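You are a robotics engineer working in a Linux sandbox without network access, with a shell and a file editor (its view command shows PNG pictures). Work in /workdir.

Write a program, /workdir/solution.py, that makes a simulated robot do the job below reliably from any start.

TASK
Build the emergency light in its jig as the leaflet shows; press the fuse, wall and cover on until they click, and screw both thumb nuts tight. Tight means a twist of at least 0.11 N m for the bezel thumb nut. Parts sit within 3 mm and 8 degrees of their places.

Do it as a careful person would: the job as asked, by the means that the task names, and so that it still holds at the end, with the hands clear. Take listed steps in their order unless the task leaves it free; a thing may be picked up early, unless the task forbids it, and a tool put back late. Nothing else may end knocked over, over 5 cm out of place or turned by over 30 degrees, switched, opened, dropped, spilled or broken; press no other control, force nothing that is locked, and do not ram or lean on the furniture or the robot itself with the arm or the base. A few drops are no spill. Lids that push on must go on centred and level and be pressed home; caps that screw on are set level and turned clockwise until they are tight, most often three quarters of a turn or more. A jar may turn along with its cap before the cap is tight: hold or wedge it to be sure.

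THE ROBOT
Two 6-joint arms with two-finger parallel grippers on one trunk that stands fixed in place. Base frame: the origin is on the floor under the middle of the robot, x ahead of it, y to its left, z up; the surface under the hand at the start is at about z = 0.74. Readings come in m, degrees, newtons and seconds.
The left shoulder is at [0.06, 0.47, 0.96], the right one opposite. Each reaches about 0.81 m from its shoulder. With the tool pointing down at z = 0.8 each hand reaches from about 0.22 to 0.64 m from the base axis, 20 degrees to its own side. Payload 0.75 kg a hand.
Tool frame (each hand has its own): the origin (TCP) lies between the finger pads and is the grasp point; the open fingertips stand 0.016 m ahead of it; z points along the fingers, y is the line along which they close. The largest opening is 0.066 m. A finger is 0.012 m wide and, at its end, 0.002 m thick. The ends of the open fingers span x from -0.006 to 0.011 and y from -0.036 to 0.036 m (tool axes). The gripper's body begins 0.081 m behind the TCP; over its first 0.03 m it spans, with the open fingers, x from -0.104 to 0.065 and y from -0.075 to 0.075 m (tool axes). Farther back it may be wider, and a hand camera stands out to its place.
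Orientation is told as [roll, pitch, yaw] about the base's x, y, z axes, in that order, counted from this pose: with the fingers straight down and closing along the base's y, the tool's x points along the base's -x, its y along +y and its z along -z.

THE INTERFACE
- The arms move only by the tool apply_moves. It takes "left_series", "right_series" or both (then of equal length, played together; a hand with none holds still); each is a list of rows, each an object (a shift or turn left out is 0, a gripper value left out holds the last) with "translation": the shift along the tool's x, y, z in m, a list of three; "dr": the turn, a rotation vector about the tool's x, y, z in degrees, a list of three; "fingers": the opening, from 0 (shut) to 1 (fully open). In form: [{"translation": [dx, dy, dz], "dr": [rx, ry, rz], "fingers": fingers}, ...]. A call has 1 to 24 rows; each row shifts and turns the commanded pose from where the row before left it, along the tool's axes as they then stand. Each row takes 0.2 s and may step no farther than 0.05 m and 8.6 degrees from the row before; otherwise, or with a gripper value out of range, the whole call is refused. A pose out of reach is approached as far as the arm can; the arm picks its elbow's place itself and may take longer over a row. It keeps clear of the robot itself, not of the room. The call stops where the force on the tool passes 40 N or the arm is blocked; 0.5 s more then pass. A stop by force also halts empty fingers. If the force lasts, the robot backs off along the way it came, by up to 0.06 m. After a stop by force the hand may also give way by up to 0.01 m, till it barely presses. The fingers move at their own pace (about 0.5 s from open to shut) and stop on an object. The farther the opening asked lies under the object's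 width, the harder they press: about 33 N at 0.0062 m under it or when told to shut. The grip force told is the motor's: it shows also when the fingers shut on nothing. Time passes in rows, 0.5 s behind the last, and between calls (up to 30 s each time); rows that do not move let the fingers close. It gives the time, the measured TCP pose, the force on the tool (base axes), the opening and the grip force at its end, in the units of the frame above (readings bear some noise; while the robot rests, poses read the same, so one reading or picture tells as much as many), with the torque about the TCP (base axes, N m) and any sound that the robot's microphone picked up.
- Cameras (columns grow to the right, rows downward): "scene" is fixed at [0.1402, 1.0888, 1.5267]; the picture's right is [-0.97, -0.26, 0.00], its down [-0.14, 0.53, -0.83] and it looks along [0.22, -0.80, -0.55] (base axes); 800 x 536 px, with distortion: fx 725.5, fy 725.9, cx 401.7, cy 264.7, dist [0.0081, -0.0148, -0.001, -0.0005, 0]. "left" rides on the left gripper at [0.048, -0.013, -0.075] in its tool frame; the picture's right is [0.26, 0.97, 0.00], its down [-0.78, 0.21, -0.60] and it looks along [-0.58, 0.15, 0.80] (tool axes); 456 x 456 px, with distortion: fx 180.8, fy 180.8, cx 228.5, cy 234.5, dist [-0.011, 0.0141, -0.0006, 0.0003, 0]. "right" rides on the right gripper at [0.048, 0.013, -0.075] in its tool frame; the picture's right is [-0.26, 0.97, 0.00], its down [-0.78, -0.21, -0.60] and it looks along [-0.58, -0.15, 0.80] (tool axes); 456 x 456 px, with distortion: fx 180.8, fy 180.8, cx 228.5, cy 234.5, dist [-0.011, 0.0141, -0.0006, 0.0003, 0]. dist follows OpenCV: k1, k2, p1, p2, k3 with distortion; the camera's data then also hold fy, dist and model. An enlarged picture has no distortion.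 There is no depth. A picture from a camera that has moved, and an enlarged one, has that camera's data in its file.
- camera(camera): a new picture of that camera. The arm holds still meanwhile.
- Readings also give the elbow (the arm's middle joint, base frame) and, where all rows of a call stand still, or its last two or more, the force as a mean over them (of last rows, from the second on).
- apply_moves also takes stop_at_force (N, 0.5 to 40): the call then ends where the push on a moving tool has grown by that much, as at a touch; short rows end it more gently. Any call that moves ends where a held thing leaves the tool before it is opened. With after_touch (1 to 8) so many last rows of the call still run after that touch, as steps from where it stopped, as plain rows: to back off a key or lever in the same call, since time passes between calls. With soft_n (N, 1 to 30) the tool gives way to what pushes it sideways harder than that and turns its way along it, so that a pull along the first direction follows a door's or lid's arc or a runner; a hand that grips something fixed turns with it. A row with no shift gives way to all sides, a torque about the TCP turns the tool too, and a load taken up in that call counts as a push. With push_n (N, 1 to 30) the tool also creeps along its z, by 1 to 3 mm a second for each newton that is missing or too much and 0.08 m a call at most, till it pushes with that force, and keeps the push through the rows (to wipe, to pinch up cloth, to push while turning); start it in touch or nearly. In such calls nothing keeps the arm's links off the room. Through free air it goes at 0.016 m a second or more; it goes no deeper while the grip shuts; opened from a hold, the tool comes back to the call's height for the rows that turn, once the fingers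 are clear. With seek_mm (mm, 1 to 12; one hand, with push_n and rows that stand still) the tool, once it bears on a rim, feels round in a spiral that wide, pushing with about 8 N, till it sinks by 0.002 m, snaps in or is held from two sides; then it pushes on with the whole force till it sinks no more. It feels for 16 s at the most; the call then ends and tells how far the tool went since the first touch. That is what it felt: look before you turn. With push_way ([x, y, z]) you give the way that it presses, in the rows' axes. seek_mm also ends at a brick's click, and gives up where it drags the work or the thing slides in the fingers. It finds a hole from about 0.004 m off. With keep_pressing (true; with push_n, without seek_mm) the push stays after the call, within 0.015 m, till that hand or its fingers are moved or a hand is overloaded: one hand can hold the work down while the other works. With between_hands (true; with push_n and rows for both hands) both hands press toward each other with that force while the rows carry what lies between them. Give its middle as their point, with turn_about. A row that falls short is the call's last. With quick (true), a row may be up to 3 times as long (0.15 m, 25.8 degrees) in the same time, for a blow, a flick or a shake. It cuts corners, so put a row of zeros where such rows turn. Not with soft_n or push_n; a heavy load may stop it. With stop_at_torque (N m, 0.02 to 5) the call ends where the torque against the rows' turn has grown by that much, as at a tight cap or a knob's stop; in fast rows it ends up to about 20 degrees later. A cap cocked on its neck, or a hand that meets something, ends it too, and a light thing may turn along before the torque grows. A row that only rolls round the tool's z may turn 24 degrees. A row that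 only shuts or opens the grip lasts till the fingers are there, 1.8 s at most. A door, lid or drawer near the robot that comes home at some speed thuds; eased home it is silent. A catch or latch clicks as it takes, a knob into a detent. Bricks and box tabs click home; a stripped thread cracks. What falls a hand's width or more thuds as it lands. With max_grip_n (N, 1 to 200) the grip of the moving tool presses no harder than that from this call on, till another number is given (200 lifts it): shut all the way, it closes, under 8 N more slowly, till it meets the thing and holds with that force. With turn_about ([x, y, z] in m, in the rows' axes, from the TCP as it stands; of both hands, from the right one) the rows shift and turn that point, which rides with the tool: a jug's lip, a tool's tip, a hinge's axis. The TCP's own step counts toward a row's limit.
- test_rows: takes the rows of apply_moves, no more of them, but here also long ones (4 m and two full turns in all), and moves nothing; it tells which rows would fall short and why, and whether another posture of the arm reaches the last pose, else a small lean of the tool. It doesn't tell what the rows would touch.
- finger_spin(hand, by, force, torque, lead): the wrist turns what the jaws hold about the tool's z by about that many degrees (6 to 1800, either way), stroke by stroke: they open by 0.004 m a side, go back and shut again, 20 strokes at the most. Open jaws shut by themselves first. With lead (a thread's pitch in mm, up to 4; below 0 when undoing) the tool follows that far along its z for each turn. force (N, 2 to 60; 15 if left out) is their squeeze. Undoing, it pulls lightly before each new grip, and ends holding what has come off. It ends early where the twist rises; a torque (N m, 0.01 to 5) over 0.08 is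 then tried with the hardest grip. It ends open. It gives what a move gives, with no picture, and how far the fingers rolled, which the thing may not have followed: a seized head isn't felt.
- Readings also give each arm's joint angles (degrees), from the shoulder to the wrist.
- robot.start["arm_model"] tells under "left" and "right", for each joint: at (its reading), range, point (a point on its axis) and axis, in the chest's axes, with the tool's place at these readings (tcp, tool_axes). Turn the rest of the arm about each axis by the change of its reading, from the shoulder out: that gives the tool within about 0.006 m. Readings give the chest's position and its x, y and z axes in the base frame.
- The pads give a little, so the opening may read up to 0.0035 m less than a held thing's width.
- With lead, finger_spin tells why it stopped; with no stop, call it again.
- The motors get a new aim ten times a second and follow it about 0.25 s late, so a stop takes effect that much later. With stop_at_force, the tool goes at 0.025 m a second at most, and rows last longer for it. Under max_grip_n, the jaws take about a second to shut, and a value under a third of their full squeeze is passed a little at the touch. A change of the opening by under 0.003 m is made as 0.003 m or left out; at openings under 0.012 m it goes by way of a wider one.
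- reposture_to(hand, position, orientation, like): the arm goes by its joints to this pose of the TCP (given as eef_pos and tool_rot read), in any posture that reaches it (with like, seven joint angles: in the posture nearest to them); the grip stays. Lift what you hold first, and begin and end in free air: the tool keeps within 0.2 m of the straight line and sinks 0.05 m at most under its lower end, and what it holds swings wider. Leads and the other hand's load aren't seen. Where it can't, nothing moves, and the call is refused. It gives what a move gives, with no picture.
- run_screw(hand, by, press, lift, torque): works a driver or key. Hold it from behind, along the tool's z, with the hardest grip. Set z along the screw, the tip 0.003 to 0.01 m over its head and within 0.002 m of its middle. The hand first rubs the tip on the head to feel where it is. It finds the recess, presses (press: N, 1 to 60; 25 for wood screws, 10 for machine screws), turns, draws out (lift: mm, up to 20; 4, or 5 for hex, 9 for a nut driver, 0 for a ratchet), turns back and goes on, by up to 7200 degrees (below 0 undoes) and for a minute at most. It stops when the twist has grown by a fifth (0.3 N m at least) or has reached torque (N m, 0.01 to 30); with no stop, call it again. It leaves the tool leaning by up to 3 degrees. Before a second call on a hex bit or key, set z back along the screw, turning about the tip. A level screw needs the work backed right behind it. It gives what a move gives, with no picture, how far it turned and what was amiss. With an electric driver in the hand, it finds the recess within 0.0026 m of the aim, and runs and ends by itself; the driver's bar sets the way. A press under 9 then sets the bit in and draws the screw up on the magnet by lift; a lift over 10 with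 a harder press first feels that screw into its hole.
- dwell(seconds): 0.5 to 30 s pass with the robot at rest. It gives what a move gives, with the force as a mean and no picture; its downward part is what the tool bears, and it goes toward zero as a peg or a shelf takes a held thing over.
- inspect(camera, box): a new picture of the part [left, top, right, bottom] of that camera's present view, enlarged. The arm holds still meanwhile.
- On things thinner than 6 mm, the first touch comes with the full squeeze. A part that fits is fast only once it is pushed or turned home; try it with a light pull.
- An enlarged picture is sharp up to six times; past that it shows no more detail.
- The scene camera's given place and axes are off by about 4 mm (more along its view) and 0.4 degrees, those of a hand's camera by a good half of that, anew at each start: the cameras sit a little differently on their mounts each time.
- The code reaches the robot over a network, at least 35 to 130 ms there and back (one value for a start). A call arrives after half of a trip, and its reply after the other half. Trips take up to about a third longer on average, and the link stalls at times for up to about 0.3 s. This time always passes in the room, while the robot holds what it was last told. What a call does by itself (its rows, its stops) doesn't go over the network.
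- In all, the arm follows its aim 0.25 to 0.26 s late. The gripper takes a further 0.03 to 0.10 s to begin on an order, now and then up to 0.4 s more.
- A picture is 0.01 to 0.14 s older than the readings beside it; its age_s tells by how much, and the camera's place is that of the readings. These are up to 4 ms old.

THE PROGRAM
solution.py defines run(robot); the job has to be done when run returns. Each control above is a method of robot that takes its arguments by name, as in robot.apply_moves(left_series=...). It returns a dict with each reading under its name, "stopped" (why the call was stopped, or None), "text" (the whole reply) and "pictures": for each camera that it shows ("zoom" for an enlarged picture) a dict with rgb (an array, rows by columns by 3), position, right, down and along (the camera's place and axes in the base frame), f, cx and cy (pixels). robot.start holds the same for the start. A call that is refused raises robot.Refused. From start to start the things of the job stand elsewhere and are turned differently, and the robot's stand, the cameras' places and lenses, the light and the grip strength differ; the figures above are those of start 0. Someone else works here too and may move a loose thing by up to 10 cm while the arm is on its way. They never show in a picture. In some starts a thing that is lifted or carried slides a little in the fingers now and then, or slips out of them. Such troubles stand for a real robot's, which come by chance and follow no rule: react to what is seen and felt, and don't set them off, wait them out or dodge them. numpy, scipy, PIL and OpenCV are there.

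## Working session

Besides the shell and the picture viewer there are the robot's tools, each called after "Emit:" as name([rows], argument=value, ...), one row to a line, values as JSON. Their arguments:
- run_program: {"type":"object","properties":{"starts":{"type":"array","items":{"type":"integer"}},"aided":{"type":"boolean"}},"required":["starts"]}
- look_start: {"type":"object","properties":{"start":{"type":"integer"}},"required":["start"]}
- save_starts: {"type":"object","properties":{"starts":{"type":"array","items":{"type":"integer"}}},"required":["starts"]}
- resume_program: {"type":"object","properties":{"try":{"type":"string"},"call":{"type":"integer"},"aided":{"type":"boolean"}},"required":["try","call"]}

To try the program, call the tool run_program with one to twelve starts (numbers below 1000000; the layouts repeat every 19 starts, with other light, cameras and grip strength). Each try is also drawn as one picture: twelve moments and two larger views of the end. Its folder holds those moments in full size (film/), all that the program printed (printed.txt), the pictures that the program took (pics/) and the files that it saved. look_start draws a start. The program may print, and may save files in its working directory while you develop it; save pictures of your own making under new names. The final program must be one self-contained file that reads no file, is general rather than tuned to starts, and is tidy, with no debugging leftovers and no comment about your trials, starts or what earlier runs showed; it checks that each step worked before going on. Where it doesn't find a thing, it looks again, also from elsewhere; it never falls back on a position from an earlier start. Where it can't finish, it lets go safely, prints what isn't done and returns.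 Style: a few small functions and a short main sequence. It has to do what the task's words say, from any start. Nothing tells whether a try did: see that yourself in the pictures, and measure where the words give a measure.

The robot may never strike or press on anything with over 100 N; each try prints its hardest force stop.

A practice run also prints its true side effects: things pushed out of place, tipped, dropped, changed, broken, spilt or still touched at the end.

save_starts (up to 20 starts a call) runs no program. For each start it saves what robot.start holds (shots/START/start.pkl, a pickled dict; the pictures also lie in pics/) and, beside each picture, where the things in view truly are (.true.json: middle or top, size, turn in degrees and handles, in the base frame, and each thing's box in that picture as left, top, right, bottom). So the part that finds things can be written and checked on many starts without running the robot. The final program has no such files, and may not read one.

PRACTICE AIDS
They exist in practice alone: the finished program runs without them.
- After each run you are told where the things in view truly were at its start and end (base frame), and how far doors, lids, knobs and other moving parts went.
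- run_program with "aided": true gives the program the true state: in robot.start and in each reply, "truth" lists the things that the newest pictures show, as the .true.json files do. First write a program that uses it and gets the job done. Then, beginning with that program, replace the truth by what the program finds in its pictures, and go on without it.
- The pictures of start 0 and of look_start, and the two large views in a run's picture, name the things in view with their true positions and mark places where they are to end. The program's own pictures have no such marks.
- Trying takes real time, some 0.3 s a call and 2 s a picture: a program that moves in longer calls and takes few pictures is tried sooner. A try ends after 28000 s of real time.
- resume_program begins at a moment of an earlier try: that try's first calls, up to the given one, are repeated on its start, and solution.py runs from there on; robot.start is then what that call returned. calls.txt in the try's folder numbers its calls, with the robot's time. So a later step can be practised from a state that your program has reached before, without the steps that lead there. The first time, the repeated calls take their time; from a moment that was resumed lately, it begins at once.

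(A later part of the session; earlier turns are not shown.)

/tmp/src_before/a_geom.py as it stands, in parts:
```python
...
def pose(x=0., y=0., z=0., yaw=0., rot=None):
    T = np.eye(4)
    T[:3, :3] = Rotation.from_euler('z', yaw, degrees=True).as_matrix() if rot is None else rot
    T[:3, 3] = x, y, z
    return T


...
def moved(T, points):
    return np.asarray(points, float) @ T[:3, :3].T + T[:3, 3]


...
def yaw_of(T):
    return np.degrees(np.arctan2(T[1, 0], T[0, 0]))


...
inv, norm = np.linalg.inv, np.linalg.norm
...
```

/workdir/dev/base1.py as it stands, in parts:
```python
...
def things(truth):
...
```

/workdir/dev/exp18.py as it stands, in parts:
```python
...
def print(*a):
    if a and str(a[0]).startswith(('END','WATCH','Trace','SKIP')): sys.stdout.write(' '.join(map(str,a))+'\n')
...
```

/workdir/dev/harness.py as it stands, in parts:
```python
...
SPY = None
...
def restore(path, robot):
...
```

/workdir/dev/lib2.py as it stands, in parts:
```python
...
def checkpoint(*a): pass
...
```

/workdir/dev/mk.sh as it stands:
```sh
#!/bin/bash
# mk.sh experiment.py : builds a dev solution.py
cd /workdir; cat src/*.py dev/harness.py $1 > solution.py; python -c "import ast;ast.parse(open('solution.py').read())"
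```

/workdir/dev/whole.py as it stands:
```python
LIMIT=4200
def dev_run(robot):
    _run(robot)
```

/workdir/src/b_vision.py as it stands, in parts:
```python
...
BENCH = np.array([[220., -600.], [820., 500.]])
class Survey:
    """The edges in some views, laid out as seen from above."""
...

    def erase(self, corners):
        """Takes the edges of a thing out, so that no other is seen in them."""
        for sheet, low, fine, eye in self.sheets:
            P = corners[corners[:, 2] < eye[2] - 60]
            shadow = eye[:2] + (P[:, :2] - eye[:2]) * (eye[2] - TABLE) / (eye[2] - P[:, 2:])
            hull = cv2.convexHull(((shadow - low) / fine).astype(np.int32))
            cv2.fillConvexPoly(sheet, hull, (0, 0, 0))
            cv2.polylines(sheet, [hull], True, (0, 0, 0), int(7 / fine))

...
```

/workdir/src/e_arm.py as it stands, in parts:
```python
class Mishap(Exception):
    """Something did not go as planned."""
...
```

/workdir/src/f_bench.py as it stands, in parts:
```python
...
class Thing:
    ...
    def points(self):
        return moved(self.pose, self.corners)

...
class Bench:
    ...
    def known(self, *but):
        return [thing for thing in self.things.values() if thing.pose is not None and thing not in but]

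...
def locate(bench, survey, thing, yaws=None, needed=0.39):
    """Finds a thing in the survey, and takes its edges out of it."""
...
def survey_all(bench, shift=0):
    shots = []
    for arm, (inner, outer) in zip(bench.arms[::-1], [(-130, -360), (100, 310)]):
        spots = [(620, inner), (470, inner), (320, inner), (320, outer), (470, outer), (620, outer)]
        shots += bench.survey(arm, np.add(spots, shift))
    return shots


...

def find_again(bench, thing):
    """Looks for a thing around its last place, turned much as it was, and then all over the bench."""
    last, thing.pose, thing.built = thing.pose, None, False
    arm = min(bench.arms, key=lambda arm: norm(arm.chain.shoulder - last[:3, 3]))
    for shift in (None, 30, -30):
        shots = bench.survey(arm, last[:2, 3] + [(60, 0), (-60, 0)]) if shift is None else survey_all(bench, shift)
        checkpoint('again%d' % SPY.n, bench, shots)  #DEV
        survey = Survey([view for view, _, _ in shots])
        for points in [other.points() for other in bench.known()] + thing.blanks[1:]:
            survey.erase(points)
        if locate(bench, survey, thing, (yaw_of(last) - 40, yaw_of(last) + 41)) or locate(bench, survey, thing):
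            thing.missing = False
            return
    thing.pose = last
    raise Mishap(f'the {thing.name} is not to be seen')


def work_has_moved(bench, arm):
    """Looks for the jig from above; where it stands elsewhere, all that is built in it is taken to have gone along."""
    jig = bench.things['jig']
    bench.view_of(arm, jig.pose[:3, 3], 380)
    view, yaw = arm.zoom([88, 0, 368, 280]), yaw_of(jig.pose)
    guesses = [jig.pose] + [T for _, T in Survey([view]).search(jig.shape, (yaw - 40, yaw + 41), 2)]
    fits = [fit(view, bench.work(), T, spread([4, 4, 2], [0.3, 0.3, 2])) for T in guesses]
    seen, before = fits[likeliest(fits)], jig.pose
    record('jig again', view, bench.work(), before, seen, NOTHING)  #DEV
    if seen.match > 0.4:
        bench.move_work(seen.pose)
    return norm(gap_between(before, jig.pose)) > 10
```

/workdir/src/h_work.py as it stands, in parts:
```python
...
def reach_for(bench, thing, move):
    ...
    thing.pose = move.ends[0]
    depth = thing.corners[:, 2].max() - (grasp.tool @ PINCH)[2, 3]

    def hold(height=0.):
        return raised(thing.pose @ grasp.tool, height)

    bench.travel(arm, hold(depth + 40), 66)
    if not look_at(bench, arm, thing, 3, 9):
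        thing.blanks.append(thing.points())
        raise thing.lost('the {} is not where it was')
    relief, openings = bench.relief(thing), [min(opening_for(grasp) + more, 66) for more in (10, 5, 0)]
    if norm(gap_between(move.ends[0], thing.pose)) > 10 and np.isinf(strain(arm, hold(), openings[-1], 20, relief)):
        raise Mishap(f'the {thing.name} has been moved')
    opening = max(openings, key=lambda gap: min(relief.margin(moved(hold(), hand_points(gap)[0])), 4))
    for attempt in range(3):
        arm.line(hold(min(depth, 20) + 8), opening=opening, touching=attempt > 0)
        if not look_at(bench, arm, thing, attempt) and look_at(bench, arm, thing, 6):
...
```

```bash
cd /workdir && python - <<'E'
def sub(f,a,b):
    s=open(f).read(); assert s.count(a)==1,(f,a,s.count(a))
    open(f,'w').write(s.replace(a,b))
F='src/f_bench.py';H='src/h_work.py'
s=open(F).read()
i=s.index('def find_again');j=s.index('def work_has_moved')
s=s[:i]+'''def spot_again(bench, thing, last, views, area):
    """Finds a thing among the others, turned much as it was or else any way."""
    survey = Survey(views, area)
    for other in bench.known(bench.things['nests']):
        survey.erase(other.points(), 2)
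    for blank in thing.blanks[1:]:
        survey.erase(moved(blank, thing.corners), 2)
    return locate(bench, survey, thing, (yaw_of(last) - 40, yaw_of(last) + 41)) or locate(bench, survey, thing)


def find_again(bench, thing):
    """Looks for a thing around its last place, and then all over the bench."""
    last, thing.pose, thing.built = (thing.blanks + [thing.pose])[0], None, False
    arm, (x, y) = min(bench.arms, key=lambda arm: norm(arm.chain.shoulder - last[:3, 3])), last[:2, 3].round()
    for shift in (None, 30, -30):
        shots = bench.survey(arm, [(x + 60, y), (x - 60, y)]) if shift is None else survey_all(bench, shift)
        checkpoint('again%d' % SPY.n, bench, shots)  #DEV
        area = np.array([(x - 150, y - 150), (x + 150, y + 150)]) if shift is None else BENCH
        if spot_again(bench, thing, last, [view for view, _, _ in shots], area):
            thing.missing = False
            return
    thing.pose = last
    raise Mishap(f'the {thing.name} is not to be seen')


'''+s[j:]
open(F,'w').write(s)
sub(H,"thing.blanks.append(thing.points())","thing.blanks.append(thing.pose)")
B='src/b_vision.py'
sub(B,"def erase(self, corners):","def erase(self, corners, rim=7):")
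sub(B,"int(7 / fine))","int(rim / fine))")
E
cat > dev/t11.py <<'E'
exec(open('/workdir/dev/lib2.py').read())
for ck in ('219','269','307','345'):
    b,shots,truth=restore('/workdir/runs/042_start21/ck_again%s.pkl'%ck,None)
    th=b.things['relay'];th.blanks=[];last=pose(292,-254,744,-90);t=time.time()
    area=np.array([(142,-404),(442,-104)]) if len(shots)<5 else BENCH
    print(ck,spot_again(b,th,last,[v for v,_,_ in shots],area),th.pose is not None and (th.pose[:3,3],yaw_of(th.pose)),time.time()-t)
    print([(v['centre'],v['call']) for (n,c),v in truth.items() if 'relay' in n])
E
export OMP_NUM_THREADS=1 OPENBLAS_NUM_THREADS=1; timeout 300 python dev/t11.py; cat /tmp/o1.txt /tmp/o2.txt | cut -c1-330 | tail -n +6 | grep -v "^2[0-9]\|^3[0-5]"
```

```text
locate relay [(0.89, 0.6, 315.0, -232.0, 741.0), (0.54, 0.41, 189.0, -230.0, 739.0), (0.3, 0.24, 359.0, -316.0, 742.0)]
219 True (array([ 315.39, -232.39,  741.08]), np.float64(-83.32109951144412)) 1.4872918128967285
[([0.296, -0.253, 0.762], 182), ([0.315, -0.23, 0.762], 192), ([0.313, -0.232, 0.762], 219)]
locate relay [(0.33, 0.09, 190.0, -118.0, 742.0), (0.27, 0.09, 267.0, -156.0, 742.0), (0.23, 0.06, 288.0, -182.0, 742.0)]
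locate relay [(0.32, 0.1, 190.0, -111.0, 742.0), (0.32, 0.09, 267.0, -156.0, 742.0), (0.26, 0.08, 315.0, -158.0, 742.0)]
269 False False 4.3435423374176025
[([0.296, -0.253, 0.762], 182), ([0.315, -0.23, 0.762], 192), ([0.313, -0.232, 0.762], 269)]
locate relay [(0.82, 0.32, 314.0, -232.0, 744.0), (0.25, 0.2, 517.0, 207.0, 742.0), (0.23, 0.2, 515.0, -546.0, 742.0)]
307 True (array([ 314.34, -232.28,  743.6 ]), np.float64(-83.18606300956843)) 10.8872709274292
[([0.296, -0.253, 0.762], 182), ([0.315, -0.23, 0.762], 192), ([0.313, -0.232, 0.762], 307)]
locate relay [(0.82, 0.39, 314.0, -231.0, 744.0), (0.33, 0.27, 507.0, -548.0, 742.0), (0.25, 0.23, 518.0, 204.0, 742.0)]
345 True (array([ 314.31, -231.44,  743.72]), np.float64(-83.48677089815843)) 9.255346536636353
[([0.296, -0.253, 0.762], 182), ([0.315, -0.23, 0.762], 192), ([0.313, -0.232, 0.762], 345)]
0 65  cha 0.63/0.25(+0.62) wal 0.72/0.54(+0.29) cov 0.78/0.22(+0.37) kit 0.57 sin 0.75/0.33 bez 0.71/0.18 cup 0.73/0.52 cup 0.52/0.26 led 0.72/0.68 led 0.68/0.27 len 0.61/0.22 | missing [] flips [] bad []
1 77  cha 0.46/0.27(+0.47) wal 0.71/0.46(+0.57) cov 0.69/0.34(+0.33) kit 0.66 sin 0.71/0.41 bez 0.78/0.30 cup 0.53/0.54 cup 0.54/0.27 led 0.69/0.66 led 0.66/0.33 len 0.54/0.30 | missing [] flips [] bad []
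2 75  cha 0.60/0.28(+1.02) wal 0.79/0.39(+0.99) cov 0.78/0.46(+0.29) kit 0.58 sin 0.82/0.41 bez 0.83/0.19 cup 0.80/0.65 cup 0.65/0.24 led 0.73/0.68 led 0.68/0.26 len 0.65/0.21 | missing [] flips [] bad []
3 74  cha 0.54/0.21(+0.35) wal 0.75/0.36(+1.00) cov 0.88/0.44(+0.30) kit 0.55 sin 0.78/0.32 bez 0.67/0.32 cup 0.68/0.64 cup 0.64/0.24 led 0.74/0.76 led 0.76/0.25 len 0.70/0.18 | missing [] flips [] bad []
4 68  cha 0.62/0.24(+0.81) wal 0.74/0.39(+0.55) cov 0.72/0.44(+0.30) kit 0.53 sin 0.80/0.41 bez 0.78/0.35 cup 0.68/0.68 cup 0.68/0.24 led 0.70/0.66 led 0.66/0.25 len 0.61/0.19 | missing [] flips [] bad []
5 71  cha 0.50/0.19(+0.54) wal 0.64/0.38(+0.28) cov 0.74/0.38(+0.40) kit 0.65 sin 0.73/0.39 bez 0.78/0.39 cup 0.70/0.60 cup 0.60/0.30 led 0.65/0.65 led 0.65/0.32 len 0.72/0.27 | missing [] flips [] bad []
6 57  cha 0.51/0.22(+0.86) wal 0.72/0.34(+0.92) cov 0.69/0.44(+0.29) kit 0.60 sin 0.85/0.44 bez 0.75/0.19 cup 0.59/0.58 cup 0.58/0.24 led 0.75/0.67 led 0.67/0.26 len 0.57/0.20 | missing [] flips [] bad []
37 62  cha 0.56/0.20(+0.35) wal 0.78/0.26(+0.47) cov 0.74/0.47(+0.36) kit 0.65 sin 0.86/0.50 bez 0.74/0.36 cup 0.69/0.64 cup 0.64/0.27 led 0.72/0.71 led 0.71/0.32 len 0.62/0.24 | missing [] flips [] bad []
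10 61  cha 0.52/0.26(+0.36) wal 0.70/0.22(+0.96) cov 0.84/0.43(+0.18) kit 0.59 sin 0.75/0.42 bez 0.76/0.45 cup 0.59/0.69 cup 0.69/0.29 led 0.72/0.75 led 0.75/0.25 len 0.78/0.30 | missing [] flips [] bad []
11 65  cha 0.48/0.25(+0.51) wal 0.73/0.39(+0.50) cov 0.73/0.42(+0.23) kit 0.56 sin 0.88/0.53 bez 0.84/0.19 cup 0.64/0.55 cup 0.55/0.28 led 0.69/0.68 led 0.68/0.31 len 0.46/0.21 | missing [] flips [] bad []
12 83  cha 0.65/0.26(+1.02) wal 0.79/0.42(+0.87) cov 0.84/0.43(+0.28) kit 0.64 sin 0.86/0.52 bez 0.80/0.37 cup 0.69/0.61 cup 0.61/0.28 led 0.70/0.75 led 0.75/0.26 len 0.65/0.20 | missing [] flips [] bad []
13 72  cha 0.59/0.26(+0.60) wal 0.74/0.43(+0.71) cov 0.75/0.43(+0.55) kit 0.49 sin 0.94/0.47 bez 0.66/0.37 cup 0.51/0.63 cup 0.63/0.24 led 0.69/0.66 led 0.66/0.23 len 0.65/0.20 | missing [] flips [] bad []
14 71  cha 0.50/0.26(+0.33) wal 0.72/0.41(+0.92) cov 0.86/0.27(+0.34) kit 0.66 sin 0.85/0.32 bez 0.80/0.19 cup 0.67/0.68 cup 0.68/0.18 led 0.74/0.70 led 0.70/0.26 len 0.56/0.34 | missing [] flips [] bad []
15 64  cha 0.49/0.26(+0.72) wal 0.68/0.30(+0.55) cov 0.55/0.30(-0.46) kit 0.74 sin 0.74/0.35 bez 0.94/0.35 cup 0.63/0.58 cup 0.58/0.22 led 0.71/0.71 led 0.71/0.25 len 0.64/0.21 | missing [] flips [] bad []
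16 66  cha 0.61/0.23(+0.65) wal 0.74/0.32(+0.88) cov 0.76/0.37(+0.37) kit 0.70 sin 0.84/0.41 bez 0.79/0.41 cup 0.65/0.59 cup 0.59/0.23 led 0.75/0.66 led 0.66/0.22 len 0.71/0.32 | missing [] flips [] bad []
```

```bash
cd /workdir && python - <<'E'
def sub(f,a,b):
    s=open(f).read(); assert s.count(a)==1,(f,a,s.count(a))
    open(f,'w').write(s.replace(a,b))
F='src/f_bench.py'
sub(F,"area = np.array([(x - 150, y - 150), (x + 150, y + 150)]) if shift is None else BENCH","area = np.clip([(x - 150, y - 150), (x + 150, y + 150)], *BENCH) if shift is None else BENCH")
E
cat > dev/final.sh <<'E'
#!/bin/bash
# builds the stand-alone program
cd /workdir; cat src/*.py | grep -v '#DEV' > ${1:-solution.py}; python -c "import ast;ast.parse(open('${1:-solution.py}').read())"
E
chmod +x dev/final.sh; dev/final.sh /workdir/final_candidate.py; grep -n "log(\|record(\|checkpoint(\|SPY" final_candidate.py; sed -i 's/LIMIT=4200/LIMIT=4000/' dev/whole.py; dev/mk.sh dev/whole.py; cat /tmp/o1.txt /tmp/o2.txt | cut -c1-330 | grep "^[789] \|^1[78] \|^21"
```

```text
139:        self.tone = cv2.GaussianBlur(np.log(self.rgb.astype(np.float32) + 25), (0, 0), max(0.8, self.f / 800))
21 64  cha 0.57/0.21(+0.98) wal 0.73/0.37(+0.78) cov 0.81/0.50(+0.29) kit 0.63 sin 0.80/0.41 bez 0.85/0.20 cup 0.75/0.57 cup 0.57/0.21 led 0.74/0.67 led 0.67/0.32 len 0.66/0.21 | missing [] flips [] bad []
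17 67  cha 0.54/0.26(+0.32) wal 0.76/0.47(+0.78) cov 0.81/0.49(+0.50) kit 0.64 sin 0.85/0.34 bez 0.74/0.19 cup 0.74/0.66 cup 0.66/0.26 led 0.75/0.63 led 0.63/0.28 len 0.65/0.23 | missing [] flips [] bad []
```

Emit:
run_program(starts=[39,41,42,44,45,46,47,49,50,52,54,55], aided=true)

```text
start 39: the program ran to its end; ended at 1530 s after 867 calls; force stops 0; side effects: none; picture: runs/043_start39/film.png
truly, at the start (base frame, m): light chassis middle [0.345, 0.338, 0.759], turned -90.0 degrees; heat sink middle [0.334, 0.192, 0.754], turned -90.0 degrees; lamp lens middle [0.41, 0.191, 0.75], turned -90.0 degrees; reflector cup middle [0.488, 0.223, 0.756], turned -90.0 degrees; led module middle [0.65, 0.311, 0.748], turned 176.0 degrees; reflector cup middle [0.488, 0.159, 0.756], turned -90.0 degrees; led module middle [0.564, 0.158, 0.752], turned -90.0 degrees; lens bezel middle [0.559, -0.224, 0.75], turned -81.0 degrees; red battery contact middle [0.394, -0.167, 0.763], turned -81.0 degrees; black battery contact middle [0.327, -0.177, 0.763], turned -81.0 degrees; changeover relay middle [0.342, -0.233, 0.762], turned -81.0 degrees; charger board middle [0.405, -0.223, 0.757], turned -81.0 degrees; capacitor middle [0.351, -0.289, 0.757], turned -81.0 degrees; switch panel middle [0.478, -0.174, 0.761], turned -81.0 degrees; socket panel middle [0.486, -0.245, 0.761], turned -81.0 degrees; housing wall middle [0.453, 0.337, 0.772], turned -90.0 degrees
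truly, at the end (base frame, m): light chassis middle [0.474, 0.02, 0.767], turned -90.0 degrees; heat sink middle [0.474, 0.02, 0.836], turned -90.0 degrees; lamp lens middle [0.474, 0.02, 0.87], turned -90.0 degrees; reflector cup middle [0.474, 0.04, 0.854], turned -118.0 degrees; led module middle [0.474, 0.04, 0.85], turned 114.0 degrees; reflector cup middle [0.473, 0.0, 0.854], turned -90.0 degrees; led module middle [0.473, -0.001, 0.85], turned -106.0 degrees; lens bezel middle [0.475, 0.019, 0.875], turned -90.0 degrees; red battery contact middle [0.494, 0.042, 0.777], turned -90.0 degrees; black battery contact middle [0.454, 0.043, 0.777], turned 90.0 degrees; switch panel middle [0.443, -0.008, 0.797], turned -90.0 degrees; socket panel middle [0.474, -0.044, 0.797], turned 0.0 degrees; housing wall middle [0.474, 0.02, 0.786], turned -90.0 degrees; lamp cover middle [0.474, 0.02, 0.851], turned -90.0 degrees; bezel thumb nut middle [0.474, -0.036, 0.891], turned -140.0 degrees; bezel thumb nut middle [0.474, 0.076, 0.891], turned -32.0 degrees
the left nut does not sit in its place
The light is built.
END calls 867 clock 1529.7 real 2652 cpu 278

start 41: the program ran to its end; ended at 1513 s after 850 calls; force stops 0; side effects: none; picture: runs/043_start41/film.png
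truly, at the start (base frame, m): light chassis middle [0.296, 0.346, 0.759], turned -90.0 degrees; heat sink middle [0.286, 0.2, 0.754], turned -90.0 degrees; lamp lens middle [0.302, 0.003, 0.746], turned 35.0 degrees; reflector cup middle [0.44, 0.232, 0.756], turned -90.0 degrees; led module middle [0.492, 0.226, 0.752], turned -18.0 degrees; reflector cup middle [0.353, 0.188, 0.756], turned -96.0 degrees; led module middle [0.516, 0.167, 0.752], turned -90.0 degrees; lens bezel middle [0.501, -0.235, 0.75], turned -87.0 degrees; red battery contact middle [0.342, -0.162, 0.763], turned -87.0 degrees; black battery contact middle [0.274, -0.166, 0.763], turned -87.0 degrees; changeover relay middle [0.284, -0.222, 0.762], turned -87.0 degrees; charger board middle [0.348, -0.219, 0.757], turned -87.0 degrees; capacitor middle [0.287, -0.279, 0.757], turned -87.0 degrees; switch panel middle [0.425, -0.177, 0.761], turned -87.0 degrees; socket panel middle [0.426, -0.249, 0.761], turned -87.0 degrees; housing wall middle [0.404, 0.346, 0.772], turned -90.0 degrees
truly, at the end (base frame, m): light chassis middle [0.424, 0.02, 0.767], turned -90.0 degrees; heat sink middle [0.424, 0.02, 0.836], turned -90.0 degrees; lamp lens middle [0.425, 0.021, 0.87], turned 90.0 degrees; reflector cup middle [0.424, 0.04, 0.854], turned -119.0 degrees; led module middle [0.425, 0.0, 0.85], turned -49.0 degrees; reflector cup middle [0.425, 0.0, 0.854], turned -126.0 degrees; led module middle [0.424, 0.04, 0.85], turned -119.0 degrees; lens bezel middle [0.425, 0.02, 0.875], turned -90.0 degrees; switch panel middle [0.393, -0.008, 0.797], turned -90.0 degrees; housing wall middle [0.424, 0.02, 0.786], turned -90.0 degrees; lamp cover middle [0.424, 0.02, 0.851], turned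 -90.0 degrees; bezel thumb nut middle [0.424, -0.036, 0.891], turned -123.0 degrees; housing parts tray middle [0.404, 0.284, 0.746], turned -90.0 degrees; electrical parts tray middle [0.386, -0.246, 0.746], turned -86.0 degrees; yellow patch lead middle [0.32, 0.708, 0.742]; yellow plug middle [0.427, 0.684, 0.746], turned -90.0 degrees
The light is built.
END calls 850 clock 1513.2 real 2608 cpu 284

start 42: the program ran to its end; ended at 1507 s after 897 calls; force stops 0; side effects: none; picture: runs/043_start42/film.png
truly, at the start (base frame, m): light chassis middle [0.296, 0.3, 0.759], turned -90.0 degrees; heat sink middle [0.286, 0.154, 0.754], turned -90.0 degrees; lamp lens middle [0.543, 0.023, 0.746], turned 157.0 degrees; reflector cup middle [0.44, 0.186, 0.756], turned -90.0 degrees; led module middle [0.666, 0.273, 0.748], turned 88.0 degrees; reflector cup middle [0.378, 0.119, 0.756], turned 46.0 degrees; led module middle [0.619, 0.271, 0.748], turned -87.0 degrees; lens bezel middle [0.493, -0.271, 0.75], turned -89.0 degrees; red battery contact middle [0.337, -0.192, 0.763], turned -89.0 degrees; black battery contact middle [0.269, -0.194, 0.763], turned -89.0 degrees; changeover relay middle [0.276, -0.251, 0.762], turned -89.0 degrees; charger board middle [0.34, -0.249, 0.757], turned -89.0 degrees; capacitor middle [0.278, -0.308, 0.757], turned -89.0 degrees; switch panel middle [0.419, -0.21, 0.761], turned -89.0 degrees; socket panel middle [0.418, -0.283, 0.761], turned -89.0 degrees; housing wall middle [0.404, 0.3, 0.772], turned -90.0 degrees
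truly, at the end (base frame, m): light chassis middle [0.424, -0.03, 0.767], turned -90.0 degrees; heat sink middle [0.424, -0.03, 0.836], turned -91.0 degrees; lamp lens middle [0.423, -0.03, 0.87], turned 89.0 degrees; reflector cup middle [0.424, -0.01, 0.854], turned -136.0 degrees; led module middle [0.424, -0.05, 0.85], turned 43.0 degrees; reflector cup middle [0.423, -0.05, 0.854], turned 45.0 degrees; led module middle [0.424, -0.009, 0.85], turned -169.0 degrees; lens bezel middle [0.424, -0.03, 0.875], turned -91.0 degrees; red battery contact middle [0.444, -0.007, 0.777], turned -90.0 degrees; black battery contact middle [0.404, -0.007, 0.777], turned 90.0 degrees; switch panel middle [0.393, -0.057, 0.797], turned -90.0 degrees; socket panel middle [0.423, -0.094, 0.797], turned 0.0 degrees; housing wall middle [0.424, -0.03, 0.786], turned -90.0 degrees; lamp cover middle [0.424, -0.03, 0.851], turned -91.0 degrees; bezel thumb nut middle [0.423, -0.086, 0.891], turned -120.0 degrees; bezel thumb nut middle [0.425, 0.026, 0.891], turned -59.0 degrees
the fingers missed the relay
the right arm stopped: stopped in row 5 (right hand): the held thing left the tool; the commanded pose is now the measured one
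the lens has slipped out of the fingers
The light is built.
END calls 897 clock 1506.8 real 2543 cpu 277

start 44: the simulator could not run this start; take another

start 45: the program ran to its end; ended at 982 s after 623 calls; force stops 5, the hardest at 41 N; side effects: none; picture: runs/043_start45/film.png
truly, at the start (base frame, m): light chassis middle [0.346, 0.3, 0.759], turned -90.0 degrees; heat sink middle [0.383, 0.159, 0.754], turned 120.0 degrees; lamp lens middle [0.331, -0.019, 0.746], turned 66.0 degrees; reflector cup middle [0.49, 0.186, 0.756], turned -90.0 degrees; led module middle [0.638, 0.2, 0.748], turned 111.0 degrees; reflector cup middle [0.593, -0.042, 0.752], turned -124.0 degrees; led module middle [0.546, 0.115, 0.752], turned 22.0 degrees; lens bezel middle [0.54, -0.276, 0.75], turned -84.0 degrees; red battery contact middle [0.378, -0.21, 0.763], turned -84.0 degrees; black battery contact middle [0.31, -0.217, 0.763], turned -84.0 degrees; changeover relay middle [0.323, -0.273, 0.762], turned -84.0 degrees; charger board middle [0.386, -0.267, 0.757], turned -84.0 degrees; capacitor middle [0.328, -0.33, 0.757], turned -84.0 degrees; switch panel middle [0.462, -0.222, 0.761], turned -84.0 degrees; socket panel middle [0.466, -0.294, 0.761], turned -84.0 degrees; housing wall middle [0.454, 0.3, 0.772], turned -90.0 degrees
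truly, at the end (base frame, m): light chassis middle [0.477, -0.034, 0.767], turned -91.0 degrees; heat sink middle [0.383, 0.159, 0.754], turned 119.0 degrees; lamp lens middle [0.331, -0.019, 0.746], turned 66.0 degrees; reflector cup middle [0.49, 0.186, 0.756], turned -90.0 degrees; led module middle [0.638, 0.2, 0.748], turned 111.0 degrees; reflector cup middle [0.371, -0.112, 0.752], turned -95.0 degrees; led module middle [0.546, 0.115, 0.752], turned 22.0 degrees; lens bezel middle [0.537, -0.277, 0.75], turned -84.0 degrees; red battery contact middle [0.497, -0.011, 0.777], turned -91.0 degrees; switch panel middle [0.446, -0.061, 0.797], turned -91.0 degrees; housing wall middle [0.477, -0.034, 0.786], turned -91.0 degrees; lamp cover middle [0.477, -0.034, 0.853], turned -92.0 degrees; bezel thumb nut middle [0.392, -0.329, 0.754], turned -84.0 degrees; bezel thumb nut middle [0.397, -0.379, 0.754], turned -84.0 degrees; electrical parts tray middle [0.43, -0.289, 0.746], turned -84.0 degrees; housing parts tray middle [0.454, 0.238, 0.746], turned -90.0 degrees
the left arm stopped: stopped in row 4 (left hand): the force on the tool passed its limit at 40 N (the readings are from after the stop); the commanded pose is now the measured one
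the left arm stopped: stopped in row 4 (left hand): the force on the tool passed its limit at 41 N (the readings are from after the stop); the commanded pose is now the measured one
the left arm stopped: stopped in row 4 (left hand): the force on the tool passed its limit at 40 N (the readings are from after the stop); the commanded pose is now the measured one
the fingers do not get down beside the sink
the fingers do not get down beside the sink
the left arm stopped: stopped in row 4 (left hand): the force on the tool passed its limit at 40 N (the readings are from after the stop); the commanded pose is now the measured one
the fingers do not get down beside the sink
the fingers do not get down beside the sink
Not done: fit the sink, fit the left led, fit the right led, fit the left cup, fit the right cup, fit the lens, fit the bezel, fit the left nut, fit the right nut, tighten the left nut, tighten the right nut
END calls 623 clock 981.7 real 1929 cpu 280

start 46: the program ran to its end; ended at 1678 s after 1012 calls; force stops 0; side effects: none; picture: runs/043_start46/film.png
truly, at the start (base frame, m): light chassis middle [0.396, 0.35, 0.759], turned -90.0 degrees; heat sink middle [0.397, 0.08, 0.75], turned 16.0 degrees; lamp lens middle [0.391, 0.22, 0.75], turned -178.0 degrees; reflector cup middle [0.54, 0.236, 0.756], turned -90.0 degrees; led module middle [0.608, 0.213, 0.752], turned -105.0 degrees; reflector cup middle [0.646, 0.06, 0.752], turned 143.0 degrees; led module middle [0.684, 0.324, 0.748], turned -1.0 degrees; lens bezel middle [0.588, -0.226, 0.75], turned -84.0 degrees; red battery contact middle [0.426, -0.159, 0.763], turned -84.0 degrees; black battery contact middle [0.358, -0.166, 0.763], turned -84.0 degrees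; changeover relay middle [0.371, -0.222, 0.762], turned -84.0 degrees; charger board middle [0.434, -0.216, 0.757], turned -84.0 degrees; capacitor middle [0.376, -0.279, 0.757], turned -84.0 degrees; switch panel middle [0.51, -0.171, 0.761], turned -84.0 degrees; socket panel middle [0.514, -0.243, 0.761], turned -84.0 degrees; housing wall middle [0.504, 0.35, 0.772], turned -90.0 degrees
truly, at the end (base frame, m): light chassis middle [0.524, 0.02, 0.767], turned -90.0 degrees; heat sink middle [0.524, 0.02, 0.836], turned -90.0 degrees; lamp lens middle [0.524, 0.021, 0.87], turned 90.0 degrees; reflector cup middle [0.524, 0.0, 0.854], turned -121.0 degrees; led module middle [0.524, 0.041, 0.85], turned -157.0 degrees; reflector cup middle [0.523, 0.04, 0.854], turned 113.0 degrees; led module middle [0.524, 0.0, 0.85], turned -31.0 degrees; lens bezel middle [0.524, 0.021, 0.875], turned -90.0 degrees; switch panel middle [0.493, -0.008, 0.797], turned -90.0 degrees; housing wall middle [0.524, 0.02, 0.786], turned -90.0 degrees; lamp cover middle [0.524, 0.02, 0.851], turned -90.0 degrees; bezel thumb nut middle [0.524, -0.036, 0.891], turned -74.0 degrees; bezel thumb nut middle [0.524, 0.076, 0.891], turned 166.0 degrees; housing parts tray middle [0.504, 0.288, 0.746], turned -90.0 degrees; electrical parts tray middle [0.478, -0.239, 0.746], turned -84.0 degrees; yellow patch lead middle [0.42, 0.708, 0.742]
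the left arm stopped: stopped in row 4 (left hand): the held thing left the tool; the commanded pose is now the measured one
the sink has slipped out of the fingers
the right arm stopped: stopped in row 5 (right hand): the held thing left the tool; the commanded pose is now the measured one
the bezel has slipped out of the fingers
The light is built.
END calls 1012 clock 1678.0 real 2723 cpu 299

start 47: the program ran to its end; ended at 1516 s after 877 calls; force stops 0; side effects: none; picture: runs/043_start47/film.png
truly, at the start (base frame, m): light chassis middle [0.346, 0.3, 0.759], turned -90.0 degrees; heat sink middle [0.597, 0.019, 0.75], turned -26.0 degrees; lamp lens middle [0.412, 0.154, 0.75], turned -90.0 degrees; reflector cup middle [0.49, 0.186, 0.756], turned -90.0 degrees; led module middle [0.631, 0.119, 0.748], turned 164.0 degrees; reflector cup middle [0.352, 0.031, 0.752], turned -174.0 degrees; led module middle [0.643, 0.267, 0.748], turned 162.0 degrees; lens bezel middle [0.563, -0.353, 0.75], turned -70.0 degrees; red battery contact middle [0.4, -0.211, 0.763], turned -86.0 degrees; black battery contact middle [0.332, -0.216, 0.763], turned -86.0 degrees; changeover relay middle [0.343, -0.272, 0.762], turned -86.0 degrees; charger board middle [0.406, -0.268, 0.757], turned -86.0 degrees; capacitor middle [0.346, -0.329, 0.757], turned -86.0 degrees; switch panel middle [0.484, -0.226, 0.761], turned -86.0 degrees; socket panel middle [0.485, -0.298, 0.761], turned -86.0 degrees; housing wall middle [0.454, 0.3, 0.772], turned -90.0 degrees
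truly, at the end (base frame, m): light chassis middle [0.474, -0.03, 0.767], turned -90.0 degrees; heat sink middle [0.474, -0.03, 0.836], turned -90.0 degrees; lamp lens middle [0.475, -0.03, 0.87], turned -90.0 degrees; reflector cup middle [0.474, -0.05, 0.854], turned -106.0 degrees; led module middle [0.474, -0.05, 0.85], turned 133.0 degrees; reflector cup middle [0.474, -0.01, 0.854], turned -177.0 degrees; led module middle [0.474, -0.009, 0.85], turned 121.0 degrees; lens bezel middle [0.475, -0.03, 0.875], turned 90.0 degrees; red battery contact middle [0.494, -0.007, 0.777], turned -90.0 degrees; switch panel middle [0.443, -0.058, 0.797], turned -90.0 degrees; socket panel middle [0.474, -0.094, 0.797], turned 0.0 degrees; housing wall middle [0.474, -0.03, 0.786], turned -90.0 degrees; lamp cover middle [0.474, -0.03, 0.851], turned -90.0 degrees; bezel thumb nut middle [0.474, -0.086, 0.891], turned -108.0 degrees; bezel thumb nut middle [0.474, 0.026, 0.891], turned -178.0 degrees; electrical parts tray middle [0.442, -0.294, 0.746], turned -86.0 degrees
The light is built.
END calls 877 clock 1516.2 real 2629 cpu 284

start 49: the program ran to its end; ended at 1557 s after 879 calls; force stops 0; side effects: none; picture: runs/043_start49/film.png
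truly, at the start (base frame, m): light chassis middle [0.294, 0.284, 0.759], turned -85.0 degrees; heat sink middle [0.295, 0.138, 0.754], turned -85.0 degrees; lamp lens middle [0.371, 0.144, 0.75], turned -85.0 degrees; reflector cup middle [0.446, 0.182, 0.756], turned -85.0 degrees; led module middle [0.546, 0.17, 0.752], turned -168.0 degrees; reflector cup middle [0.301, -0.059, 0.752], turned -10.0 degrees; led module middle [0.527, 0.124, 0.752], turned -85.0 degrees; lens bezel middle [0.493, -0.271, 0.75], turned -84.0 degrees; red battery contact middle [0.331, -0.205, 0.763], turned -84.0 degrees; black battery contact middle [0.264, -0.211, 0.763], turned -84.0 degrees; changeover relay middle [0.276, -0.267, 0.762], turned -84.0 degrees; charger board middle [0.339, -0.261, 0.757], turned -84.0 degrees; capacitor middle [0.281, -0.324, 0.757], turned -84.0 degrees; switch panel middle [0.415, -0.217, 0.761], turned -84.0 degrees; socket panel middle [0.419, -0.288, 0.761], turned -84.0 degrees; housing wall middle [0.401, 0.292, 0.772], turned -85.0 degrees
truly, at the end (base frame, m): light chassis middle [0.424, -0.03, 0.767], turned -90.0 degrees; heat sink middle [0.424, -0.03, 0.836], turned -90.0 degrees; lamp lens middle [0.424, -0.031, 0.87], turned -90.0 degrees; reflector cup middle [0.424, -0.051, 0.854], turned -144.0 degrees; led module middle [0.424, -0.01, 0.85], turned 142.0 degrees; reflector cup middle [0.424, -0.01, 0.854], turned -8.0 degrees; led module middle [0.424, -0.051, 0.85], turned -115.0 degrees; lens bezel middle [0.425, -0.031, 0.875], turned -90.0 degrees; switch panel middle [0.393, -0.058, 0.797], turned -90.0 degrees; socket panel middle [0.424, -0.094, 0.797], turned -1.0 degrees; housing wall middle [0.424, -0.03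, 0.786], turned -90.0 degrees; lamp cover middle [0.424, -0.03, 0.851], turned -90.0 degrees; bezel thumb nut middle [0.424, -0.086, 0.891], turned -122.0 degrees; bezel thumb nut middle [0.424, 0.026, 0.891], turned -46.0 degrees; electrical parts tray middle [0.381, -0.285, 0.746], turned -85.0 degrees; housing parts tray middle [0.406, 0.231, 0.746], turned -85.0 degrees
the left nut does not sit in its place
the right nut does not sit in its place
The light is built.
END calls 879 clock 1556.9 real 2620 cpu 307

start 50: the program ran to its end; ended at 1435 s after 801 calls; force stops 0; side effects: none; picture: runs/043_start50/film.png
truly, at the start (base frame, m): light chassis middle [0.296, 0.3, 0.759], turned -90.0 degrees; heat sink middle [0.334, 0.141, 0.754], turned 150.0 degrees; lamp lens middle [0.28, -0.036, 0.746], turned -102.0 degrees; reflector cup middle [0.44, 0.186, 0.756], turned -90.0 degrees; led module middle [0.542, 0.2, 0.752], turned -63.0 degrees; reflector cup middle [0.44, 0.122, 0.756], turned -90.0 degrees; led module middle [0.645, 0.266, 0.748], turned -178.0 degrees; lens bezel middle [0.513, -0.274, 0.75], turned -87.0 degrees; red battery contact middle [0.354, -0.2, 0.763], turned -87.0 degrees; black battery contact middle [0.286, -0.203, 0.763], turned -87.0 degrees; changeover relay middle [0.296, -0.26, 0.762], turned -87.0 degrees; charger board middle [0.36, -0.257, 0.757], turned -87.0 degrees; capacitor middle [0.299, -0.317, 0.757], turned -87.0 degrees; switch panel middle [0.437, -0.216, 0.761], turned -87.0 degrees; socket panel middle [0.438, -0.288, 0.761], turned -87.0 degrees; housing wall middle [0.404, 0.3, 0.772], turned -90.0 degrees
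truly, at the end (base frame, m): light chassis middle [0.424, -0.03, 0.767], turned -90.0 degrees; heat sink middle [0.424, -0.03, 0.837], turned 90.0 degrees; lamp lens middle [0.423, -0.03, 0.871], turned -90.0 degrees; reflector cup middle [0.424, -0.009, 0.855], turned -121.0 degrees; led module middle [0.424, -0.05, 0.851], turned -93.0 degrees; reflector cup middle [0.424, -0.049, 0.855], turned -133.0 degrees; led module middle [0.424, -0.009, 0.851], turned 136.0 degrees; lens bezel middle [0.424, -0.03, 0.876], turned -90.0 degrees; switch panel middle [0.393, -0.058, 0.797], turned -90.0 degrees; socket panel middle [0.424, -0.094, 0.797], turned 0.0 degrees; housing wall middle [0.424, -0.03, 0.786], turned -90.0 degrees; lamp cover middle [0.424, -0.03, 0.853], turned -90.0 degrees; bezel thumb nut middle [0.424, -0.086, 0.892], turned -118.0 degrees; bezel thumb nut middle [0.424, 0.026, 0.892], turned -134.0 degrees; electrical parts tray middle [0.4, -0.284, 0.746], turned -86.0 degrees; housing parts tray middle [0.404, 0.238, 0.746], turned -90.0 degrees
The light is built.
END calls 801 clock 1434.7 real 2529 cpu 281

start 52: the program ran to its end; ended at 1403 s after 807 calls; force stops 0; side effects: none; picture: runs/043_start52/film.png
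truly, at the start (base frame, m): light chassis middle [0.296, 0.35, 0.759], turned -90.0 degrees; heat sink middle [0.294, 0.069, 0.75], turned 125.0 degrees; lamp lens middle [0.331, 0.206, 0.75], turned -16.0 degrees; reflector cup middle [0.44, 0.236, 0.756], turned -90.0 degrees; led module middle [0.49, 0.24, 0.752], turned -76.0 degrees; reflector cup middle [0.531, 0.051, 0.752], turned 54.0 degrees; led module middle [0.501, 0.185, 0.752], turned 77.0 degrees; lens bezel middle [0.501, -0.228, 0.75], turned -89.0 degrees; red battery contact middle [0.345, -0.147, 0.763], turned -89.0 degrees; black battery contact middle [0.277, -0.148, 0.763], turned -89.0 degrees; changeover relay middle [0.284, -0.205, 0.762], turned -89.0 degrees; charger board middle [0.348, -0.204, 0.757], turned -89.0 degrees; capacitor middle [0.285, -0.262, 0.757], turned -89.0 degrees; switch panel middle [0.428, -0.166, 0.761], turned -89.0 degrees; socket panel middle [0.425, -0.238, 0.761], turned -89.0 degrees; housing wall middle [0.404, 0.35, 0.772], turned -90.0 degrees
truly, at the end (base frame, m): light chassis middle [0.424, 0.02, 0.767], turned -90.0 degrees; heat sink middle [0.424, 0.02, 0.837], turned 91.0 degrees; lamp lens middle [0.423, 0.02, 0.871], turned -90.0 degrees; reflector cup middle [0.423, 0.04, 0.855], turned -135.0 degrees; led module middle [0.424, 0.0, 0.851], turned -115.0 degrees; reflector cup middle [0.424, 0.0, 0.855], turned 56.0 degrees; led module middle [0.423, 0.04, 0.851], turned 47.0 degrees; lens bezel middle [0.423, 0.02, 0.876], turned -90.0 degrees; switch panel middle [0.393, -0.008, 0.797], turned -90.0 degrees; socket panel middle [0.425, -0.044, 0.797], turned 0.0 degrees; housing wall middle [0.424, 0.02, 0.786], turned -90.0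 degrees; lamp cover middle [0.424, 0.02, 0.853], turned -89.0 degrees; bezel thumb nut middle [0.424, -0.036, 0.892], turned -123.0 degrees; bezel thumb nut middle [0.423, 0.076, 0.892], turned -45.0 degrees; housing parts tray middle [0.404, 0.288, 0.746], turned -90.0 degrees; electrical parts tray middle [0.385, -0.234, 0.746], turned -89.0 degrees
The light is built.
END calls 807 clock 1402.9 real 2494 cpu 282

start 54: the program ran to its end; ended at 1643 s after 976 calls; force stops 0; side effects: none; picture: runs/043_start54/film.png
truly, at the start (base frame, m): light chassis middle [0.296, 0.2, 0.759], turned -90.0 degrees; heat sink middle [0.286, 0.054, 0.754], turned -90.0 degrees; lamp lens middle [0.548, -0.085, 0.746], turned -53.0 degrees; reflector cup middle [0.44, 0.086, 0.756], turned -90.0 degrees; led module middle [0.518, 0.009, 0.752], turned 17.0 degrees; reflector cup middle [0.303, -0.066, 0.752], turned -18.0 degrees; led module middle [0.59, 0.182, 0.748], turned -19.0 degrees; lens bezel middle [0.652, -0.443, 0.746], turned -88.0 degrees; red battery contact middle [0.347, -0.302, 0.763], turned -91.0 degrees; black battery contact middle [0.279, -0.301, 0.763], turned -91.0 degrees; changeover relay middle [0.285, -0.358, 0.762], turned -91.0 degrees; charger board middle [0.349, -0.359, 0.757], turned -91.0 degrees; capacitor middle [0.285, -0.415, 0.757], turned -91.0 degrees; switch panel middle [0.429, -0.322, 0.761], turned -91.0 degrees; socket panel middle [0.426, -0.394, 0.761], turned -91.0 degrees; housing wall middle [0.404, 0.2, 0.772], turned -90.0 degrees
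truly, at the end (base frame, m): light chassis middle [0.424, -0.13, 0.767], turned -90.0 degrees; heat sink middle [0.424, -0.129, 0.836], turned -90.0 degrees; lamp lens middle [0.424, -0.129, 0.87], turned -90.0 degrees; reflector cup middle [0.424, -0.149, 0.854], turned -71.0 degrees; led module middle [0.424, -0.109, 0.85], turned -21.0 degrees; reflector cup middle [0.424, -0.109, 0.854], turned -30.0 degrees; led module middle [0.424, -0.15, 0.85], turned -46.0 degrees; lens bezel middle [0.424, -0.129, 0.875], turned -90.0 degrees; switch panel middle [0.393, -0.158, 0.797], turned -90.0 degrees; socket panel middle [0.424, -0.194, 0.797], turned 0.0 degrees; housing wall middle [0.424, -0.13, 0.786], turned -90.0 degrees; lamp cover middle [0.424, -0.13, 0.851], turned -90.0 degrees; bezel thumb nut middle [0.424, -0.186, 0.891], turned -104.0 degrees; bezel thumb nut middle [0.424, -0.074, 0.891], turned -88.0 degrees; electrical parts tray middle [0.38, -0.389, 0.746], turned -91.0 degrees; yellow patch lead middle [0.32, 0.558, 0.742]
the left arm stopped: stopped in row 5 (left hand): the held thing left the tool; the commanded pose is now the measured one
the chassis has slipped out of the fingers
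the chassis is not where it was
the right arm stopped: stopped in row 5 (right hand): the held thing left the tool; the commanded pose is now the measured one
the sink has slipped out of the fingers
The light is built.
END calls 976 clock 1643.3 real 2708 cpu 321

start 55: the program ran to its end; ended at 1508 s after 890 calls; force stops 0; side effects: none; picture: runs/043_start55/film.png
truly, at the start (base frame, m): light chassis middle [0.331, 0.366, 0.759], turned -94.0 degrees; heat sink middle [0.334, 0.046, 0.75], turned 13.0 degrees; lamp lens middle [0.387, 0.216, 0.75], turned -94.0 degrees; reflector cup middle [0.467, 0.243, 0.756], turned -94.0 degrees; led module middle [0.535, 0.231, 0.752], turned -127.0 degrees; reflector cup middle [0.483, 0.17, 0.756], turned -7.0 degrees; led module middle [0.698, 0.258, 0.748], turned -35.0 degrees; lens bezel middle [0.545, -0.241, 0.75], turned -92.0 degrees; red battery contact middle [0.394, -0.153, 0.763], turned -92.0 degrees; black battery contact middle [0.326, -0.15, 0.763], turned -92.0 degrees; changeover relay middle [0.33, -0.208, 0.762], turned -92.0 degrees; charger board middle [0.394, -0.21, 0.757], turned -92.0 degrees; capacitor middle [0.328, -0.265, 0.757], turned -92.0 degrees; switch panel middle [0.475, -0.176, 0.761], turned -92.0 degrees; socket panel middle [0.47, -0.248, 0.761], turned -92.0 degrees; housing wall middle [0.439, 0.359, 0.772], turned -94.0 degrees
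truly, at the end (base frame, m): light chassis middle [0.474, 0.02, 0.767], turned -90.0 degrees; heat sink middle [0.474, 0.02, 0.836], turned -90.0 degrees; lamp lens middle [0.475, 0.021, 0.87], turned -90.0 degrees; reflector cup middle [0.474, 0.041, 0.854], turned -139.0 degrees; led module middle [0.474, 0.041, 0.85], turned -175.0 degrees; reflector cup middle [0.474, 0.001, 0.854], turned -66.0 degrees; led module middle [0.474, 0.0, 0.85], turned -66.0 degrees; lens bezel middle [0.474, 0.021, 0.875], turned -90.0 degrees; red battery contact middle [0.494, 0.043, 0.777], turned -90.0 degrees; black battery contact middle [0.454, 0.043, 0.777], turned 90.0 degrees; switch panel middle [0.443, -0.008, 0.797], turned -90.0 degrees; socket panel middle [0.474, -0.044, 0.797], turned 0.0 degrees; housing wall middle [0.474, 0.02, 0.786], turned -90.0 degrees; lamp cover middle [0.474, 0.02, 0.851], turned -90.0 degrees; bezel thumb nut middle [0.474, -0.036, 0.891], turned 169.0 degrees; bezel thumb nut middle [0.474, 0.076, 0.891], turned -167.0 degrees
the right nut does not sit in its place
The light is built.
END calls 890 clock 1507.5 real 2632 cpu 275
```

```bash
cd /workdir; ls; wc -l src/*.py; ls runs | tail -15; cat dev/l.sh
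```

```text
dev
final_candidate.py
pics
runs
shots
solution.py
src
start0
  127 src/a_geom.py
  252 src/b_vision.py
  174 src/c_parts.py
  130 src/d_chain.py
  218 src/e_arm.py
  336 src/f_bench.py
  121 src/g_plan.py
  246 src/h_work.py
  125 src/i_main.py
 1729 total
040_start21
041_start21
042_start21
043_start39
043_start41
043_start42
043_start44
043_start45
043_start46
043_start47
043_start49
043_start50
043_start52
043_start54
043_start55
#!/bin/bash
# l.sh run from to [extra grep -v]
grep -v "CHECKPOINT\|${4:-fit#\|settle}" /workdir/runs/$1/log.txt | sed 's/array(//g; s/  */ /g' | uniq | cut -c1-260 | awk -F'[][ ]' -v a=$2 -v b=$3 '$2>=a && $2<=b'
```

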